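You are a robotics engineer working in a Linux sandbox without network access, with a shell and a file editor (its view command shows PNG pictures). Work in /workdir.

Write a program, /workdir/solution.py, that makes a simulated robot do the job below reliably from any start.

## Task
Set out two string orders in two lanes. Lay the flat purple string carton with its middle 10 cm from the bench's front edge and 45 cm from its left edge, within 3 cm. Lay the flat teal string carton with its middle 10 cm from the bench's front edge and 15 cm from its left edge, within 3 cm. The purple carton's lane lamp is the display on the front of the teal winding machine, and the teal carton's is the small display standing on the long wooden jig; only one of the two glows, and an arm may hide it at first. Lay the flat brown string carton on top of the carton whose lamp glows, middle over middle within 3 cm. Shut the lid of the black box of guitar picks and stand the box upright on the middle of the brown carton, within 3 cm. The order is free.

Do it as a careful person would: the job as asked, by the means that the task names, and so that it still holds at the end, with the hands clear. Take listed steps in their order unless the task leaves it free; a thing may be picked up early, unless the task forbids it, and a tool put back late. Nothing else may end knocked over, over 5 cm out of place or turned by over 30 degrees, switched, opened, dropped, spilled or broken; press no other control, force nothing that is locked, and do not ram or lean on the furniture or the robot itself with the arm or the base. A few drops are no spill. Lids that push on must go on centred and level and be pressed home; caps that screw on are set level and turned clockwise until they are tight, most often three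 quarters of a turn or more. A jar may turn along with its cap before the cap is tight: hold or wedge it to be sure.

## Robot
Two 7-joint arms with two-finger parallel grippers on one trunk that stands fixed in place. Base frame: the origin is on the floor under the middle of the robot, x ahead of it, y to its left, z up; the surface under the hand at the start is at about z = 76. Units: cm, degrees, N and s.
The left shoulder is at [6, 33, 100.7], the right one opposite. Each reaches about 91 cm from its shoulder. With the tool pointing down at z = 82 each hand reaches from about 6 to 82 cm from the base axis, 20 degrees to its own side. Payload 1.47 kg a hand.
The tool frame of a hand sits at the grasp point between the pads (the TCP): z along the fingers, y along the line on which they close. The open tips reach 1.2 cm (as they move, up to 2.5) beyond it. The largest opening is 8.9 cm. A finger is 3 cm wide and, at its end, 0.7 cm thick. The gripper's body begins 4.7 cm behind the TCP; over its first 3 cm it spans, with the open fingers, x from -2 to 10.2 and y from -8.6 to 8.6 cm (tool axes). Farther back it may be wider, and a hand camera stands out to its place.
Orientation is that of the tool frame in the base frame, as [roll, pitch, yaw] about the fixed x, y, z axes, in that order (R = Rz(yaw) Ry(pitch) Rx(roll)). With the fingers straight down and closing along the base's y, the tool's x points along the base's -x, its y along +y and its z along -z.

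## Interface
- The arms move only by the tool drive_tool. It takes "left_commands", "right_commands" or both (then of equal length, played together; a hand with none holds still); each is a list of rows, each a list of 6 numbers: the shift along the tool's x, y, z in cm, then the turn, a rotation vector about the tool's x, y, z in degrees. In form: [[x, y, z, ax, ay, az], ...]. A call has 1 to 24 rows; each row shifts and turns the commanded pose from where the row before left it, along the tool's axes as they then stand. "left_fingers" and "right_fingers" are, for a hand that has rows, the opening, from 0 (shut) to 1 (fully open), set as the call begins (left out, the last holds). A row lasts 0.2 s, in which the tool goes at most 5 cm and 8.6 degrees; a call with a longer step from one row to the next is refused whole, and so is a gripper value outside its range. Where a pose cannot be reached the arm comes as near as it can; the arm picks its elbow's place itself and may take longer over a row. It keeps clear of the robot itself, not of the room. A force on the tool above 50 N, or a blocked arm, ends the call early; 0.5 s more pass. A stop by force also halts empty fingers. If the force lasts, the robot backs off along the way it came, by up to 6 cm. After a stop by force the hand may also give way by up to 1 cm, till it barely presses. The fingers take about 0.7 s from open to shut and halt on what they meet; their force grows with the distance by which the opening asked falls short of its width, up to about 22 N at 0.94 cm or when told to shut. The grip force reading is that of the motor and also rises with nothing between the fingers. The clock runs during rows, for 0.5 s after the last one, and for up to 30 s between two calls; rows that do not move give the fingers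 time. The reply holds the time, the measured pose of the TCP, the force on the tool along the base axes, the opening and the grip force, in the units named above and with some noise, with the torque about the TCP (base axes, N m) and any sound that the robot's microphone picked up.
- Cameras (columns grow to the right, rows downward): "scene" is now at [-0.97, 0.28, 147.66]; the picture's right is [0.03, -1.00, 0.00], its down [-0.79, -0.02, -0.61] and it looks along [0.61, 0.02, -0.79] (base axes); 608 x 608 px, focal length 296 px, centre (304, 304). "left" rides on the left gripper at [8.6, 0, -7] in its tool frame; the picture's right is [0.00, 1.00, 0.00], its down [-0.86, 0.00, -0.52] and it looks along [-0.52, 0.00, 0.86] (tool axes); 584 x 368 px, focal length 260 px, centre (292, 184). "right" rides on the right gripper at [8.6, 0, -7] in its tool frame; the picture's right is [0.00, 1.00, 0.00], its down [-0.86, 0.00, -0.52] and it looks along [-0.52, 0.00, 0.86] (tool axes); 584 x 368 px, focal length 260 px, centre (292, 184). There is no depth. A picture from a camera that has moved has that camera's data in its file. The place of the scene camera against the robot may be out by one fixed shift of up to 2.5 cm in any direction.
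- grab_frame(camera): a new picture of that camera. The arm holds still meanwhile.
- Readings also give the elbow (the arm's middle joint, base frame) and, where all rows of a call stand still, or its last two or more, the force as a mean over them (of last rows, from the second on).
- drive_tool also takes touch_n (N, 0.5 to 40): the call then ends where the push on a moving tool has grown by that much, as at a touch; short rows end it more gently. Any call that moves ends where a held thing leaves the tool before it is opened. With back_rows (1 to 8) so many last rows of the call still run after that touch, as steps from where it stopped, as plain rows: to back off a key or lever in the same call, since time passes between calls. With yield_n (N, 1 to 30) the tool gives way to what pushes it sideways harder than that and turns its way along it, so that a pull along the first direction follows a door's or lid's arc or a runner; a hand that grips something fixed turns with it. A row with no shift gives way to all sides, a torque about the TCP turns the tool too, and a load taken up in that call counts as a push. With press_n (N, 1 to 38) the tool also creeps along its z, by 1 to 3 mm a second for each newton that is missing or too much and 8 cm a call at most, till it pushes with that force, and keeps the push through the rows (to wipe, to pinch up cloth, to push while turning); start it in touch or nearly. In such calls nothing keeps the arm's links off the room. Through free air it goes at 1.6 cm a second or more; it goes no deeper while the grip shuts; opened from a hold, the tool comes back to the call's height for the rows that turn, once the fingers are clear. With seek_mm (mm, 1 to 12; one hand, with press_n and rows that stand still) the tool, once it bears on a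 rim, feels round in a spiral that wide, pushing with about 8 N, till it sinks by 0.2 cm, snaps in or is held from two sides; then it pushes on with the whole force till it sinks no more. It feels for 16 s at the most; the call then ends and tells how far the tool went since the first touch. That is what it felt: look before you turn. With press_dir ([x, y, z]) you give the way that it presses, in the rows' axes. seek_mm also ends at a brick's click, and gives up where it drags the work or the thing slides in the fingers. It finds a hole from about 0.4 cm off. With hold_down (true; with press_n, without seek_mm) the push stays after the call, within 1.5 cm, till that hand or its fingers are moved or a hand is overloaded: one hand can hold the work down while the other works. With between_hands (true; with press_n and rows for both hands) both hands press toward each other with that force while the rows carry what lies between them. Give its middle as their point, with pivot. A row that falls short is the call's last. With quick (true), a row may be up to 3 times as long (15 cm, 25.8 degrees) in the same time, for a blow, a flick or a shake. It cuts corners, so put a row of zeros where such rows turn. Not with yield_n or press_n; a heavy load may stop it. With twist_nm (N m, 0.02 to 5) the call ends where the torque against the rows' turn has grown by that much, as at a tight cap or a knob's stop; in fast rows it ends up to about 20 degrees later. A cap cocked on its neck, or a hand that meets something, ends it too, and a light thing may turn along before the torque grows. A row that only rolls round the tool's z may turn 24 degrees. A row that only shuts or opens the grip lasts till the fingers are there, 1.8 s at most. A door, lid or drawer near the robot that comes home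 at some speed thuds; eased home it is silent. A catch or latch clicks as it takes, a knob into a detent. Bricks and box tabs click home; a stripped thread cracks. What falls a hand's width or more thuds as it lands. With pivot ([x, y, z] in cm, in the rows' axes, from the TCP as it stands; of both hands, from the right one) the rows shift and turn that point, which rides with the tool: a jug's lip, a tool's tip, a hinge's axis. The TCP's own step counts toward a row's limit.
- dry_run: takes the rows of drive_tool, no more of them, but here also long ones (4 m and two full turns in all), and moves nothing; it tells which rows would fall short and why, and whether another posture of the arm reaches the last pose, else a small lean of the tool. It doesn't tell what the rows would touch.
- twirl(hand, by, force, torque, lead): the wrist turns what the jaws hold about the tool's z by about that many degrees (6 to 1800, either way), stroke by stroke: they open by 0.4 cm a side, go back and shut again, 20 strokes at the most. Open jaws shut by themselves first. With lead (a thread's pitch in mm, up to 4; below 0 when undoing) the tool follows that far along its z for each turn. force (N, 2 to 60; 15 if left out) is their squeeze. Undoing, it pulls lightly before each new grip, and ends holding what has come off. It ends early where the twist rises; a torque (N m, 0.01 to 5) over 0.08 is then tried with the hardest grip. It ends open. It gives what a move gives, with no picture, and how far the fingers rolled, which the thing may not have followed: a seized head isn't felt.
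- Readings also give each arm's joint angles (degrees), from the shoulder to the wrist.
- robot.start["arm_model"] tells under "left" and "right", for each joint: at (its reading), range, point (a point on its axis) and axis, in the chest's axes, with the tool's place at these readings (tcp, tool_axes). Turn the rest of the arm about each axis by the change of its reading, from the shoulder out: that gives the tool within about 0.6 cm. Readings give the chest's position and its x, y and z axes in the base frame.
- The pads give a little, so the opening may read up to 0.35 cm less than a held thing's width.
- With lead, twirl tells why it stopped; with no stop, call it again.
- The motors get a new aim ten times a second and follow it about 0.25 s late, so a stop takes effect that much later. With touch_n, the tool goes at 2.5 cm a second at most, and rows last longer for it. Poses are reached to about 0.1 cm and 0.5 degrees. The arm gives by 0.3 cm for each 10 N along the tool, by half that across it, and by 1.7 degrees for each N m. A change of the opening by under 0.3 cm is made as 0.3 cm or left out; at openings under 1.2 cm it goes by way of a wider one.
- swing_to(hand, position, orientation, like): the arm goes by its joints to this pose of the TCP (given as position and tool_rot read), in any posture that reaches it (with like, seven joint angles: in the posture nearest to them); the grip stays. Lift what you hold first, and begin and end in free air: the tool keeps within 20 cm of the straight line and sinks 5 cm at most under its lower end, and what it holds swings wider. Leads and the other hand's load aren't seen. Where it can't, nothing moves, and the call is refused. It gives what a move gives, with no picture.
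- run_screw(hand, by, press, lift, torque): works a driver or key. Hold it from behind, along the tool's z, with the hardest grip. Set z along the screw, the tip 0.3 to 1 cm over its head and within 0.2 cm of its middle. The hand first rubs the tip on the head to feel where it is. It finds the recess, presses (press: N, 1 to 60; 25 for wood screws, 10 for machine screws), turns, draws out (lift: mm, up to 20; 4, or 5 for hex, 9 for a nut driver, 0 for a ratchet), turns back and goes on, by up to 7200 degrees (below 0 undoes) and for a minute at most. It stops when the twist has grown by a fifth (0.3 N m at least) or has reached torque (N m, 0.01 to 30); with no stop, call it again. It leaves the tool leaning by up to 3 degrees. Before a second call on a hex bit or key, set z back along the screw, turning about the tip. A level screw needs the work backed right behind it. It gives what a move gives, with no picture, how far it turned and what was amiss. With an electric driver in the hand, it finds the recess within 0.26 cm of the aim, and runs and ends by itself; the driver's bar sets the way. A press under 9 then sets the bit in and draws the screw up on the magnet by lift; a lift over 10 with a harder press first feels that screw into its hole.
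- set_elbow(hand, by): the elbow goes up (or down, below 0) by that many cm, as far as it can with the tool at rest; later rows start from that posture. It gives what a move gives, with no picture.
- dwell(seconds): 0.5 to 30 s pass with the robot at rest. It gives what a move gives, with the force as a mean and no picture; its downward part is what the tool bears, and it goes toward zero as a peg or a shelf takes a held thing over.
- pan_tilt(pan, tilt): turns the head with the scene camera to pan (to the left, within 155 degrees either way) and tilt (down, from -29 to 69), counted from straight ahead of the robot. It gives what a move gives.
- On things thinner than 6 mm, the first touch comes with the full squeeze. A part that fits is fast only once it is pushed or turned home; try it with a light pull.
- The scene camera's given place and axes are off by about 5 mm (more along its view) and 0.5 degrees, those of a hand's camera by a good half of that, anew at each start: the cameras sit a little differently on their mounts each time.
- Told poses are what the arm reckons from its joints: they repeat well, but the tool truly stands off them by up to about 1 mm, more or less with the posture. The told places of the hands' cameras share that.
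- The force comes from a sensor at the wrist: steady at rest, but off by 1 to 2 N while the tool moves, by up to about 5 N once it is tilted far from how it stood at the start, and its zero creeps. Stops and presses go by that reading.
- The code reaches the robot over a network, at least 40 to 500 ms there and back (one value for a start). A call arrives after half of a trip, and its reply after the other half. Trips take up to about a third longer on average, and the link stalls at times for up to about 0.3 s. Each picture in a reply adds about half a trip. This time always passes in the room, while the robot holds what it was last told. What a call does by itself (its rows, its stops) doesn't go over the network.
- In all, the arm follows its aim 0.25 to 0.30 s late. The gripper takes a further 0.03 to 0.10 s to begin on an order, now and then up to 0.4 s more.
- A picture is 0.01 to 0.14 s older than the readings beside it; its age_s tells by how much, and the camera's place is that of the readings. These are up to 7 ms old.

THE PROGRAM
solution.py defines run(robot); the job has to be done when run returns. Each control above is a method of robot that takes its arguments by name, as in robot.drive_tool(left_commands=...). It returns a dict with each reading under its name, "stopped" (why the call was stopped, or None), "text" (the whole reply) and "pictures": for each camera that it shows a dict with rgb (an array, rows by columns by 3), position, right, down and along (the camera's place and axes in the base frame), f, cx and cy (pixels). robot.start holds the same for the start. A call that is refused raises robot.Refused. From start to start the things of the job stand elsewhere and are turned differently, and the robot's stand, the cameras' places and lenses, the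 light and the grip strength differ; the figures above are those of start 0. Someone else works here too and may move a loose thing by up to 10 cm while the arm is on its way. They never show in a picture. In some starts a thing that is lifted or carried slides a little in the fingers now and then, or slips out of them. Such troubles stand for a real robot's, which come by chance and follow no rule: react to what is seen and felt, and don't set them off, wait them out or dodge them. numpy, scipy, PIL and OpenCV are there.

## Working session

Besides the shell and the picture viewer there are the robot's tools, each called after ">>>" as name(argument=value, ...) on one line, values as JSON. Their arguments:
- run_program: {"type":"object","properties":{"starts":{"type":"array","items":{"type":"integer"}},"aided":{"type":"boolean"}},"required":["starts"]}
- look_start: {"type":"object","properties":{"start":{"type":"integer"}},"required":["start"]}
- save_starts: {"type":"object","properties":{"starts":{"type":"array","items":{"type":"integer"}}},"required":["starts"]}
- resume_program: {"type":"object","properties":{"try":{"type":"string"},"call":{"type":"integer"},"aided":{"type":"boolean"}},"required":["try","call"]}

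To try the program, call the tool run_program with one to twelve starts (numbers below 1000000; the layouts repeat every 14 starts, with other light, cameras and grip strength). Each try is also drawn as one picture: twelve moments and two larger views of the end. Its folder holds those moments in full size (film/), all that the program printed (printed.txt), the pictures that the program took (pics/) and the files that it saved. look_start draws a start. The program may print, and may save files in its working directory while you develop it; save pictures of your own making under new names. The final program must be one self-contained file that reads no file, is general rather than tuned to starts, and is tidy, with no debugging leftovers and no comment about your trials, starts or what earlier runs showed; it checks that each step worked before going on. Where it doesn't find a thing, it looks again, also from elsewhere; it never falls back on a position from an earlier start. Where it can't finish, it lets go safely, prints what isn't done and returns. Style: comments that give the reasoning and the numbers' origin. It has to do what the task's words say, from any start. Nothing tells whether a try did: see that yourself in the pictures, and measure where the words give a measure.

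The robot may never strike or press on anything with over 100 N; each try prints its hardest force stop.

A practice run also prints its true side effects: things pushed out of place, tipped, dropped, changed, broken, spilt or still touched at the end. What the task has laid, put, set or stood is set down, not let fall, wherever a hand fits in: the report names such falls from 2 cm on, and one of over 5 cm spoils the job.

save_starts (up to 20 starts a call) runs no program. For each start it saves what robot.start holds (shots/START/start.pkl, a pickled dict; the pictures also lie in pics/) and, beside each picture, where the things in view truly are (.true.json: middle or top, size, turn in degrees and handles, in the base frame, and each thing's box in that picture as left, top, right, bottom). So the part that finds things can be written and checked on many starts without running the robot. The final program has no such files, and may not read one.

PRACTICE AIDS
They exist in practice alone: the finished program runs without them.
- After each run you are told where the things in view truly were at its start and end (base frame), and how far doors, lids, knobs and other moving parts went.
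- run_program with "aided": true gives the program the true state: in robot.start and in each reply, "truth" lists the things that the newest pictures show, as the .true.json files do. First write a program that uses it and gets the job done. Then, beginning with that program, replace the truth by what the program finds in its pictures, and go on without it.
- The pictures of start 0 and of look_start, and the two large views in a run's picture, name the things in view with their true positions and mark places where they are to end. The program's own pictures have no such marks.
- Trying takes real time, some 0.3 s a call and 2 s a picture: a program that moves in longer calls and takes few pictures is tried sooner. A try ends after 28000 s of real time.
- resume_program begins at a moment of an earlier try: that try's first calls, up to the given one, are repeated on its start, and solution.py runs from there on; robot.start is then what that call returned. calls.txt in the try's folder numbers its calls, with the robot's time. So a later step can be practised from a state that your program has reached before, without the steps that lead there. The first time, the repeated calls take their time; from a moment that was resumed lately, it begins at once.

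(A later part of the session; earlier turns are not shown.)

>>> run_program(starts=[300,301,302,303,304,305,306,307,308,309,310,311])

```text
start 300: the program ran to its end; ended at 254 s after 127 calls; force stops 0; side effects: none; picture: runs/028_start300/film.png
truly, at the start (base frame, cm): string pack middle [63.1, 29.8, 76.4], turned -88.0 degrees; workbench top [79.6, -7.5, 76.0], turned -90.0 degrees; string pack middle [60.0, 11.9, 76.4], turned 87.0 degrees; string pack middle [60.8, -1.7, 76.4], turned 2.0 degrees; pick box lid middle [59.8, -24.9, 82.9], turned to 100.1 degrees (shut 0.0, open 110.0); pick box middle [55.3, -22.1, 77.3], turned -122.0 degrees; guitar pick middle [54.6, -20.2, 76.5], turned -90.0 degrees; guitar pick middle [55.9, -24.0, 76.5], turned -20.0 degrees; sanding stick middle [74.2, -12.2, 76.6], turned -12.0 degrees; wax tin middle [75.0, -22.0, 77.0], turned -90.0 degrees; felt dauber middle [72.5, -32.5, 78.0], turned -38.0 degrees; sanding block middle [75.5, -3.0, 77.4], turned -127.0 degrees; jig tuning key middle [70.8, 11.2, 77.5], turned to 0.0 degrees (shut 0.0, open 360.0)
truly, at the end (base frame, cm): string pack middle [51.3, 40.0, 76.4], turned -87.0 degrees; workbench top [79.6, -7.5, 76.0], turned -90.0 degrees; string pack middle [51.2, 39.9, 77.2], turned 90.0 degrees; string pack middle [51.1, 9.8, 76.4], turned 0.0 degrees; pick box lid middle [51.1, 39.9, 80.7], turned to -0.0 degrees (shut 0.0, open 110.0); pick box middle [51.2, 39.9, 78.9], turned -91.0 degrees
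truly, parts that move: pick box lid turns from 0 (shut) to 110 (open) degrees: 100.1 at the start, -0 to 100.1 on the way, -0 at the end; jig tuning key turns from 0 (shut) to 360 (open) degrees: 0 at the start, 0 to 0 on the way, 0 at the end; polisher switch turns from -11 (shut) to 11 (open) degrees: -11 at the start, -11 to -11 on the way, -11 at the end; speed dial turns from 0 (shut) to 120 (open) degrees: 0 at the start, 0 to 0 on the way, 0 at the end; polishing wheel turns from 0 (shut) to 360 (open) degrees: 0 at the start, 0 to 0 on the way, 0 at the end; winder faceplate turns from 0 (shut) to 360 (open) degrees: 0 at the start, 0 to 0 on the way, 0 at the end
Looking again: the purple carton has moved away from the fingers
The job is done.

start 301: the program ran to its end; ended at 263 s after 116 calls; force stops 0; side effects: none; picture: runs/028_start301/film.png
truly, at the start (base frame, cm): string pack middle [59.8, 25.4, 76.4], turned 177.0 degrees; workbench top [74.6, -12.5, 76.0], turned -90.0 degrees; string pack middle [43.7, 9.7, 76.4], turned 92.0 degrees; string pack middle [45.4, -10.2, 76.4], turned 179.0 degrees; pick box lid middle [46.6, -38.7, 82.9], turned to 100.1 degrees (shut 0.0, open 110.0); pick box middle [48.2, -43.8, 77.3], turned 17.0 degrees; guitar pick middle [48.9, -42.0, 76.5], turned 119.0 degrees; guitar pick middle [47.5, -45.7, 76.5], turned 49.0 degrees; felt dauber middle [67.5, -37.5, 78.0], turned -38.0 degrees; jig tuning key middle [65.8, 6.2, 77.5], turned to 0.0 degrees (shut 0.0, open 360.0); polishing pad middle [71.5, -48.5, 77.3]; wax tin middle [70.0, -27.0, 77.0], turned -90.0 degrees; jack test block middle [67.5, -59.5, 77.1], turned -118.0 degrees; sanding block middle [70.5, -8.0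, 77.4], turned -127.0 degrees; guitar pickup middle [79.5, -41.5, 76.9], turned -121.0 degrees; string jig middle [70.8, 25.0, 79.3], turned -90.0 degrees
truly, at the end (base frame, cm): string pack middle [46.2, 34.6, 76.4], turned 172.0 degrees; workbench top [74.6, -12.5, 76.0], turned -90.0 degrees; string pack middle [46.1, 34.6, 77.2], turned 90.0 degrees; string pack middle [46.1, 5.4, 76.4], turned -180.0 degrees; pick box lid middle [46.1, 34.7, 80.7], turned to -0.0 degrees (shut 0.0, open 110.0); pick box middle [46.0, 34.7, 78.9], turned 90.0 degrees
truly, parts that move: pick box lid turns from 0 (shut) to 110 (open) degrees: 100.1 at the start, -0 to 100.1 on the way, -0 at the end; jig tuning key turns from 0 (shut) to 360 (open) degrees: 0 at the start, 0 to 0 on the way, 0 at the end; polishing wheel turns from 0 (shut) to 360 (open) degrees: 0 at the start, 0 to 0 on the way, 0 at the end; winder faceplate turns from 0 (shut) to 360 (open) degrees: 0 at the start, 0 to 0 on the way, 0 at the end
Looking again: the teal carton has moved away from the fingers
The job is done.

start 302: the program ran to its end; ended at 326 s after 142 calls; force stops 0; side effects: none; picture: runs/028_start302/film.png
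truly, at the start (base frame, cm): string pack middle [66.0, 21.7, 76.4], turned 179.0 degrees; workbench top [79.6, -12.5, 76.0], turned -90.0 degrees; string pack middle [52.5, 3.7, 76.4], turned -3.0 degrees; string pack middle [55.1, -21.8, 76.4], turned -178.0 degrees; pick box lid middle [50.0, -43.4, 82.9], turned to 100.1 degrees (shut 0.0, open 110.0); pick box middle [46.9, -39.0, 77.3], turned -145.0 degrees; guitar pick middle [47.0, -36.9, 76.5], turned -113.0 degrees; jig tuning key middle [70.8, 6.2, 77.5], turned to 0.0 degrees (shut 0.0, open 360.0); guitar pick middle [46.8, -41.0, 76.5], turned -43.0 degrees; sanding block middle [75.5, -8.0, 77.4], turned -127.0 degrees; string jig middle [75.8, 25.0, 79.3], turned -90.0 degrees
truly, at the end (base frame, cm): string pack middle [51.3, 35.1, 76.4], turned -180.0 degrees; workbench top [79.6, -12.5, 76.0], turned -90.0 degrees; string pack middle [51.2, 35.1, 77.2], turned 0.0 degrees; string pack middle [51.0, 5.0, 76.4], turned 180.0 degrees; pick box lid middle [51.6, 35.0, 80.7], turned to -0.0 degrees (shut 0.0, open 110.0); pick box middle [51.7, 35.0, 78.9], turned -91.0 degrees
truly, parts that move: pick box lid turns from 0 (shut) to 110 (open) degrees: 100.1 at the start, -0 to 100.1 on the way, -0 at the end; jig tuning key turns from 0 (shut) to 360 (open) degrees: 0 at the start, 0 to 0 on the way, 0 at the end; polisher switch turns from -11 (shut) to 11 (open) degrees: -11 at the start, -11 to -11 on the way, -11 at the end; speed dial turns from 0 (shut) to 120 (open) degrees: 0 at the start, 0 to 0 on the way, 0 at the end; polishing wheel turns from 0 (shut) to 360 (open) degrees: 0 at the start, 0 to 0 on the way, 0 at the end; winder faceplate turns from 0 (shut) to 360 (open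) degrees: 0 at the start, 0 to 0 on the way, 0 at the end
Looking again: the brown carton has moved away from the fingers
The job is done.

start 303: the program ran to its end; ended at 320 s after 142 calls; force stops 0; side effects: none; picture: runs/028_start303/film.png
truly, at the start (base frame, cm): string pack middle [67.0, 29.0, 76.4], turned -90.0 degrees; workbench top [84.6, -7.5, 76.0], turned -90.0 degrees; string pack middle [66.9, 13.8, 76.4], turned 177.0 degrees; string pack middle [62.9, -5.9, 76.4], turned -97.0 degrees; pick box lid middle [57.8, -17.3, 82.9], turned to 100.1 degrees (shut 0.0, open 110.0); pick box middle [52.7, -19.0, 77.3], turned -72.0 degrees; guitar pick middle [50.7, -18.3, 76.5], turned -40.0 degrees; guitar pick middle [54.5, -19.7, 76.5], turned 30.0 degrees
truly, at the end (base frame, cm): string pack middle [55.7, 40.5, 76.4], turned -91.0 degrees; workbench top [84.6, -7.5, 76.0], turned -90.0 degrees; string pack middle [55.6, 40.7, 77.2], turned 180.0 degrees; string pack middle [55.9, 11.1, 76.4], turned -90.0 degrees; pick box lid middle [55.7, 41.1, 80.7], turned to -0.0 degrees (shut 0.0, open 110.0); pick box middle [55.7, 41.1, 78.9], turned -90.0 degrees
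truly, parts that move: pick box lid turns from 0 (shut) to 110 (open) degrees: 100.1 at the start, -0 to 100.1 on the way, -0 at the end; jig tuning key turns from 0 (shut) to 360 (open) degrees: 0 at the start, 0 to 0 on the way, 0 at the end; speed dial turns from 0 (shut) to 120 (open) degrees: 0 at the start, 0 to 0 on the way, 0 at the end; winder faceplate turns from 0 (shut) to 360 (open) degrees: 0 at the start, 0 to 0 on the way, 0 at the end; polishing wheel turns from 0 (shut) to 360 (open) degrees: 0 at the start, 0 to 0 on the way, 0 at the end
The job is done.

start 304: the program ran to its end; ended at 304 s after 157 calls; force stops 0; side effects: none; picture: runs/028_start304/film.png
truly, at the start (base frame, cm): string pack middle [48.2, 27.4, 76.4], turned 90.0 degrees; workbench top [79.6, -7.5, 76.0], turned -90.0 degrees; string pack middle [51.4, 7.7, 76.4], turned -2.0 degrees; string pack middle [54.2, -5.5, 76.4], turned -12.0 degrees; pick box lid middle [48.1, -37.5, 82.9], turned to 100.1 degrees (shut 0.0, open 110.0); pick box middle [53.5, -37.7, 77.3], turned 88.0 degrees; guitar pick middle [52.0, -36.4, 76.5], turned -170.0 degrees; guitar pick middle [55.1, -39.0, 76.5], turned 120.0 degrees
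truly, at the end (base frame, cm): string pack middle [51.4, 39.3, 76.4], turned 93.0 degrees; workbench top [79.6, -7.5, 76.0], turned -90.0 degrees; string pack middle [51.4, 39.2, 77.2], turned 0.0 degrees; string pack middle [51.5, 9.5, 76.4], turned 0.0 degrees; pick box lid middle [51.2, 39.0, 80.7], turned to -0.0 degrees (shut 0.0, open 110.0); pick box middle [51.1, 39.0, 78.9], turned 90.0 degrees
truly, parts that move: pick box lid turns from 0 (shut) to 110 (open) degrees: 100.1 at the start, -0 to 100.1 on the way, -0 at the end; jig tuning key turns from 0 (shut) to 360 (open) degrees: 0 at the start, 0 to 0 on the way, 0 at the end; polisher switch turns from -11 (shut) to 11 (open) degrees: -11 at the start, -11 to -11 on the way, -11 at the end; winder faceplate turns from 0 (shut) to 360 (open) degrees: 0 at the start, 0 to 0 on the way, 0 at the end
Looking again: the brown carton has moved away from the fingers
The job is done.

start 305: the program ran to its end; ended at 278 s after 123 calls; force stops 0; side effects: none; picture: runs/028_start305/film.png
truly, at the start (base frame, cm): string pack middle [57.0, 24.0, 76.4], turned -90.0 degrees; workbench top [74.6, -12.5, 76.0], turned -90.0 degrees; string pack middle [59.2, 2.4, 76.4], turned -94.0 degrees; string pack middle [42.6, -10.3, 76.4], turned -104.0 degrees; pick box lid middle [62.5, -34.8, 82.9], turned to 100.1 degrees (shut 0.0, open 110.0); pick box middle [57.2, -34.5, 77.3], turned -93.0 degrees; jig tuning key middle [65.8, 6.2, 77.5], turned to 0.0 degrees (shut 0.0, open 360.0); string jig middle [70.8, 25.0, 79.3], turned -90.0 degrees; guitar pick middle [55.6, -33.2, 76.5], turned -61.0 degrees; sanding block middle [70.5, -8.0, 77.4], turned -127.0 degrees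; guitar pick middle [58.7, -35.8, 76.5], turned 9.0 degrees; pickup bobbin middle [80.5, 6.0, 76.8], turned -68.0 degrees
truly, at the end (base frame, cm): string pack middle [46.5, 35.0, 76.4], turned -84.0 degrees; workbench top [74.6, -12.5, 76.0], turned -90.0 degrees; string pack middle [46.4, 35.0, 77.2], turned -89.0 degrees; string pack middle [46.3, 5.0, 76.4], turned -91.0 degrees; pick box lid middle [46.5, 34.8, 80.7], turned to -0.0 degrees (shut 0.0, open 110.0); pick box middle [46.5, 34.8, 78.9], turned -90.0 degrees
truly, parts that move: pick box lid turns from 0 (shut) to 110 (open) degrees: 100.1 at the start, -0 to 100.1 on the way, -0 at the end; jig tuning key turns from 0 (shut) to 360 (open) degrees: 0 at the start, 0 to 0 on the way, -0 at the end; polisher switch turns from -11 (shut) to 11 (open) degrees: -11 at the start, -11 to -11 on the way, -11 at the end; speed dial turns from 0 (shut) to 120 (open) degrees: 0 at the start, 0 to 0 on the way, 0 at the end; polishing wheel turns from 0 (shut) to 360 (open) degrees: 0 at the start, 0 to 0 on the way, 0 at the end; winder faceplate turns from 0 (shut) to 360 (open) degrees: 0 at the start, 0 to 0 on the way, 0 at the end
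The job is done.

start 306: the program ran to its end; ended at 288 s after 132 calls; force stops 0; side effects: none; picture: runs/028_start306/film.png
truly, at the start (base frame, cm): string pack middle [56.8, 20.3, 76.4], turned 93.0 degrees; workbench top [79.6, -17.5, 76.0], turned -90.0 degrees; string pack middle [59.1, -2.4, 76.4], turned 1.0 degrees; string pack middle [62.0, -15.0, 76.4], turned -90.0 degrees; pick box lid middle [50.6, -26.6, 82.9], turned to 100.1 degrees (shut 0.0, open 110.0); pick box middle [47.3, -22.4, 77.3], turned -142.0 degrees; guitar pick middle [47.3, -24.4, 76.5], turned -40.0 degrees; guitar pick middle [47.3, -20.3, 76.5], turned -110.0 degrees; jig tuning key middle [70.8, 1.2, 77.5], turned to 0.0 degrees (shut 0.0, open 360.0)
truly, at the end (base frame, cm): string pack middle [51.2, 30.2, 76.4], turned 90.0 degrees; workbench top [79.6, -17.5, 76.0], turned -90.0 degrees; string pack middle [51.0, 30.3, 77.2], turned 0.0 degrees; string pack middle [51.5, 0.5, 76.4], turned -90.0 degrees; pick box lid middle [51.3, 30.3, 80.7], turned to -0.0 degrees (shut 0.0, open 110.0); pick box middle [51.3, 30.3, 78.9], turned -90.0 degrees
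truly, parts that move: pick box lid turns from 0 (shut) to 110 (open) degrees: 100.1 at the start, -0 to 100.1 on the way, -0 at the end; jig tuning key turns from 0 (shut) to 360 (open) degrees: 0 at the start, 0 to 0 on the way, 0 at the end; polisher switch turns from -11 (shut) to 11 (open) degrees: -11 at the start, -11 to -11 on the way, -11 at the end; speed dial turns from 0 (shut) to 120 (open) degrees: 0 at the start, 0 to 0 on the way, 0 at the end
The job is done.

start 307: the program ran to its end; ended at 258 s after 131 calls; force stops 0; side effects: none; picture: runs/028_start307/film.png
truly, at the start (base frame, cm): string pack middle [60.7, 38.6, 76.4], turned 5.0 degrees; workbench top [79.6, -7.5, 76.0], turned -90.0 degrees; string pack middle [62.0, 12.0, 76.4], turned -90.0 degrees; string pack middle [62.0, -5.0, 76.4], turned -90.0 degrees; pick box lid middle [53.4, -33.6, 82.9], turned to 100.1 degrees (shut 0.0, open 110.0); pick box middle [48.2, -34.9, 77.3], turned -76.0 degrees; guitar pick middle [46.3, -34.1, 76.5], turned -44.0 degrees; guitar pick middle [50.0, -35.7, 76.5], turned 26.0 degrees; felt dauber middle [72.5, -32.5, 78.0], turned -38.0 degrees; wax tin middle [75.0, -22.0, 77.0], turned -90.0 degrees; sanding stick middle [74.2, -12.2, 76.6], turned -12.0 degrees
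truly, at the end (base frame, cm): string pack middle [51.4, 39.8, 76.4], turned 0.0 degrees; workbench top [79.6, -7.5, 76.0], turned -90.0 degrees; string pack middle [51.1, 40.1, 77.2], turned -90.0 degrees; string pack middle [51.7, 10.4, 76.4], turned -90.0 degrees; pick box lid middle [50.9, 40.3, 80.7], turned to -0.0 degrees (shut 0.0, open 110.0); pick box middle [51.0, 40.3, 78.9], turned -90.0 degrees
truly, parts that move: pick box lid turns from 0 (shut) to 110 (open) degrees: 100.1 at the start, -0 to 100.1 on the way, -0 at the end; jig tuning key turns from 0 (shut) to 360 (open) degrees: 0 at the start, 0 to 0 on the way, 0 at the end; speed dial turns from 0 (shut) to 120 (open) degrees: 0 at the start, 0 to 0 on the way, 0 at the end; winder faceplate turns from 0 (shut) to 360 (open) degrees: 0 at the start, 0 to 0 on the way, 0 at the end; polishing wheel turns from 0 (shut) to 360 (open) degrees: 0 at the start, 0 to 0 on the way, 0 at the end
The job is done.

start 308: the program ran to its end; ended at 327 s after 140 calls; force stops 0; side effects: none; picture: runs/028_start308/film.png
truly, at the start (base frame, cm): string pack middle [62.0, 24.0, 76.4], turned -90.0 degrees; workbench top [79.6, -12.5, 76.0], turned -90.0 degrees; string pack middle [58.0, 8.7, 76.4], turned -95.0 degrees; string pack middle [49.6, -6.9, 76.4], turned -12.0 degrees; pick box lid middle [50.3, -39.3, 82.9], turned to 100.1 degrees (shut 0.0, open 110.0); pick box middle [55.6, -38.7, 77.3], turned 96.0 degrees; guitar pick middle [53.9, -37.6, 76.5], turned -162.0 degrees; jig tuning key middle [70.8, 6.2, 77.5], turned to 0.0 degrees (shut 0.0, open 360.0); guitar pick middle [57.3, -39.8, 76.5], turned 128.0 degrees; string jig middle [75.8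, 25.0, 79.3], turned -90.0 degrees; sanding stick middle [74.2, -17.2, 76.6], turned -12.0 degrees; wax tin middle [75.0, -27.0, 77.0], turned -90.0 degrees; sanding block middle [75.5, -8.0, 77.4], turned -127.0 degrees; felt dauber middle [72.5, -37.5, 78.0], turned -38.0 degrees
truly, at the end (base frame, cm): string pack middle [51.6, 35.3, 76.4], turned -89.0 degrees; workbench top [79.6, -12.5, 76.0], turned -90.0 degrees; string pack middle [51.3, 35.2, 77.2], turned -90.0 degrees; string pack middle [51.1, 5.4, 76.4], turned 0.0 degrees; pick box lid middle [51.5, 35.3, 80.7], turned to -0.0 degrees (shut 0.0, open 110.0); pick box middle [51.4, 35.3, 78.9], turned 90.0 degrees
truly, parts that move: pick box lid turns from 0 (shut) to 110 (open) degrees: 100.1 at the start, -0 to 100.1 on the way, -0 at the end; jig tuning key turns from 0 (shut) to 360 (open) degrees: 0 at the start, 0 to 0 on the way, 0 at the end; polisher switch turns from -11 (shut) to 11 (open) degrees: -11 at the start, -11 to -11 on the way, -11 at the end; speed dial turns from 0 (shut) to 120 (open) degrees: 0 at the start, 0 to 0 on the way, 0 at the end; winder faceplate turns from 0 (shut) to 360 (open) degrees: 0 at the start, 0 to 0 on the way, 0 at the end; polishing wheel turns from 0 (shut) to 360 (open) degrees: 0 at the start, 0 to 0 on the way, 0 at the end
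Looking again: the brown carton has moved away from the fingers
The job is done.

start 309: the program ran to its end; ended at 273 s after 135 calls; force stops 0; side effects: none; picture: runs/028_start309/film.png
truly, at the start (base frame, cm): string pack middle [59.1, 19.6, 76.4], turned -85.0 degrees; workbench top [84.6, -12.5, 76.0], turned -90.0 degrees; string pack middle [67.0, 7.0, 76.4], turned -90.0 degrees; string pack middle [65.2, -11.8, 76.4], turned 84.0 degrees; pick box lid middle [65.4, -30.7, 82.9], turned to 100.1 degrees (shut 0.0, open 110.0); pick box middle [63.7, -35.8, 77.3], turned -19.0 degrees; guitar pick middle [62.0, -37.0, 76.5], turned 13.0 degrees; guitar pick middle [65.3, -34.8, 76.5], turned 83.0 degrees
truly, at the end (base frame, cm): string pack middle [56.4, 35.4, 76.4], turned -90.0 degrees; workbench top [84.6, -12.5, 76.0], turned -90.0 degrees; string pack middle [56.1, 35.6, 77.2], turned -90.0 degrees; string pack middle [56.1, 6.2, 76.4], turned 89.0 degrees; pick box lid middle [56.1, 35.8, 80.7], turned to -0.0 degrees (shut 0.0, open 110.0); pick box middle [56.1, 35.8, 78.9], turned -90.0 degrees
truly, parts that move: pick box lid turns from 0 (shut) to 110 (open) degrees: 100.1 at the start, -0 to 100.1 on the way, -0 at the end; jig tuning key turns from 0 (shut) to 360 (open) degrees: 0 at the start, 0 to 0 on the way, 0 at the end; speed dial turns from 0 (shut) to 120 (open) degrees: 0 at the start, 0 to 0 on the way, 0 at the end; winder faceplate turns from 0 (shut) to 360 (open) degrees: 0 at the start, 0 to 0 on the way, 0 at the end
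Looking again: box: a little off where it was seen
The job is done.

start 310: the program ran to its end; ended at 282 s after 132 calls; force stops 0; side effects: none; picture: runs/028_start310/film.png
truly, at the start (base frame, cm): string pack middle [62.0, 19.0, 76.4], turned -90.0 degrees; workbench top [79.6, -17.5, 76.0], turned -90.0 degrees; string pack middle [53.5, -3.0, 76.4], turned -3.0 degrees; string pack middle [62.0, -15.0, 76.4], turned -90.0 degrees; pick box lid middle [45.7, -35.7, 82.9], turned to 100.1 degrees (shut 0.0, open 110.0); pick box middle [51.1, -36.0, 77.3], turned 87.0 degrees; guitar pick middle [49.6, -34.7, 76.5], turned -171.0 degrees; guitar pick middle [52.7, -37.4, 76.5], turned 119.0 degrees; jig tuning key middle [70.8, 1.2, 77.5], turned to 0.0 degrees (shut 0.0, open 360.0); felt dauber middle [72.5, -42.5, 78.0], turned -38.0 degrees; string jig middle [75.8, 20.0, 79.3], turned -90.0 degrees; wax tin middle [75.0, -32.0, 77.0], turned -90.0 degrees; sanding block middle [75.5, -13.0, 77.4], turned -127.0 degrees; sanding stick middle [74.2, -22.2, 76.6], turned -12.0 degrees
truly, at the end (base frame, cm): string pack middle [51.1, 30.2, 76.4], turned -90.0 degrees; workbench top [79.6, -17.5, 76.0], turned -90.0 degrees; string pack middle [51.2, 30.0, 77.2], turned 0.0 degrees; string pack middle [51.5, 0.5, 76.4], turned -89.0 degrees; pick box lid middle [51.4, 29.9, 80.7], turned to -0.0 degrees (shut 0.0, open 110.0); pick box middle [51.4, 29.9, 78.9], turned 89.0 degrees
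truly, parts that move: pick box lid turns from 0 (shut) to 110 (open) degrees: 100.1 at the start, -0 to 100.1 on the way, -0 at the end; jig tuning key turns from 0 (shut) to 360 (open) degrees: 0 at the start, 0 to 0 on the way, 0 at the end; polisher switch turns from -11 (shut) to 11 (open) degrees: -11 at the start, -11 to -11 on the way, -11 at the end; polishing wheel turns from 0 (shut) to 360 (open) degrees: 0 at the start, 0 to 0 on the way, 0 at the end; winder faceplate turns from 0 (shut) to 360 (open) degrees: 0 at the start, 0 to 0 on the way, 0 at the end; press ram slides from 0 (shut) to 27 (open) mm: 0 at the start, 0 to 0 on the way, 0 at the end
The job is done.

start 311: the program ran to its end; ended at 321 s after 142 calls; force stops 0; side effects: none; picture: runs/028_start311/film.png
truly, at the start (base frame, cm): string pack middle [68.2, 21.7, 76.4], turned -5.0 degrees; workbench top [84.6, -12.5, 76.0], turned -90.0 degrees; string pack middle [67.0, 7.0, 76.4], turned -90.0 degrees; string pack middle [70.2, -8.3, 76.4], turned -1.0 degrees; pick box lid middle [49.6, -35.6, 82.9], turned to 100.1 degrees (shut 0.0, open 110.0); pick box middle [51.8, -40.5, 77.3], turned 24.0 degrees; guitar pick middle [52.3, -38.6, 76.5], turned 126.0 degrees; guitar pick middle [51.3, -42.5, 76.5], turned 56.0 degrees
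truly, at the end (base frame, cm): string pack middle [55.8, 35.4, 76.4], turned 0.0 degrees; workbench top [84.6, -12.5, 76.0], turned -90.0 degrees; string pack middle [56.0, 35.0, 77.2], turned -90.0 degrees; string pack middle [55.8, 4.7, 76.4], turned 0.0 degrees; pick box lid middle [56.2, 34.7, 80.7], turned to -0.0 degrees (shut 0.0, open 110.0); pick box middle [56.1, 34.7, 78.9], turned 90.0 degrees
truly, parts that move: pick box lid turns from 0 (shut) to 110 (open) degrees: 100.1 at the start, -0 to 100.1 on the way, -0 at the end; jig tuning key turns from 0 (shut) to 360 (open) degrees: 0 at the start, 0 to 0 on the way, 0 at the end; polisher switch turns from -11 (shut) to 11 (open) degrees: -11 at the start, -11 to -11 on the way, -11 at the end; speed dial turns from 0 (shut) to 120 (open) degrees: 0 at the start, 0 to 0 on the way, 0 at the end; winder faceplate turns from 0 (shut) to 360 (open) degrees: 0 at the start, 0 to 0 on the way, 0 at the end; polishing wheel turns from 0 (shut) to 360 (open) degrees: 0 at the start, 0 to 0 on the way, 0 at the end; press ram slides from 0 (shut) to 27 (open) mm: 0 at the start, 0 to 0 on the way, 0 at the end
The job is done.
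```

```bash
cd /workdir; cmp solution.py runs/028_start311/solution.py && cmp solution.py runs/026_start58/solution.py && echo unchanged; cat runs/02[678]_start*/printed.txt | sed 's/the \(teal\|brown\|purple\) carton/a carton/' | sort | uniq -c; grep -n -i "truth\|debug\|trial\|open(\|start [0-9]" solution.py
```

```text
unchanged
      9 Looking again: a carton has moved away from the fingers
      2 Looking again: box: a little off where it was seen
     36 The job is done.
```

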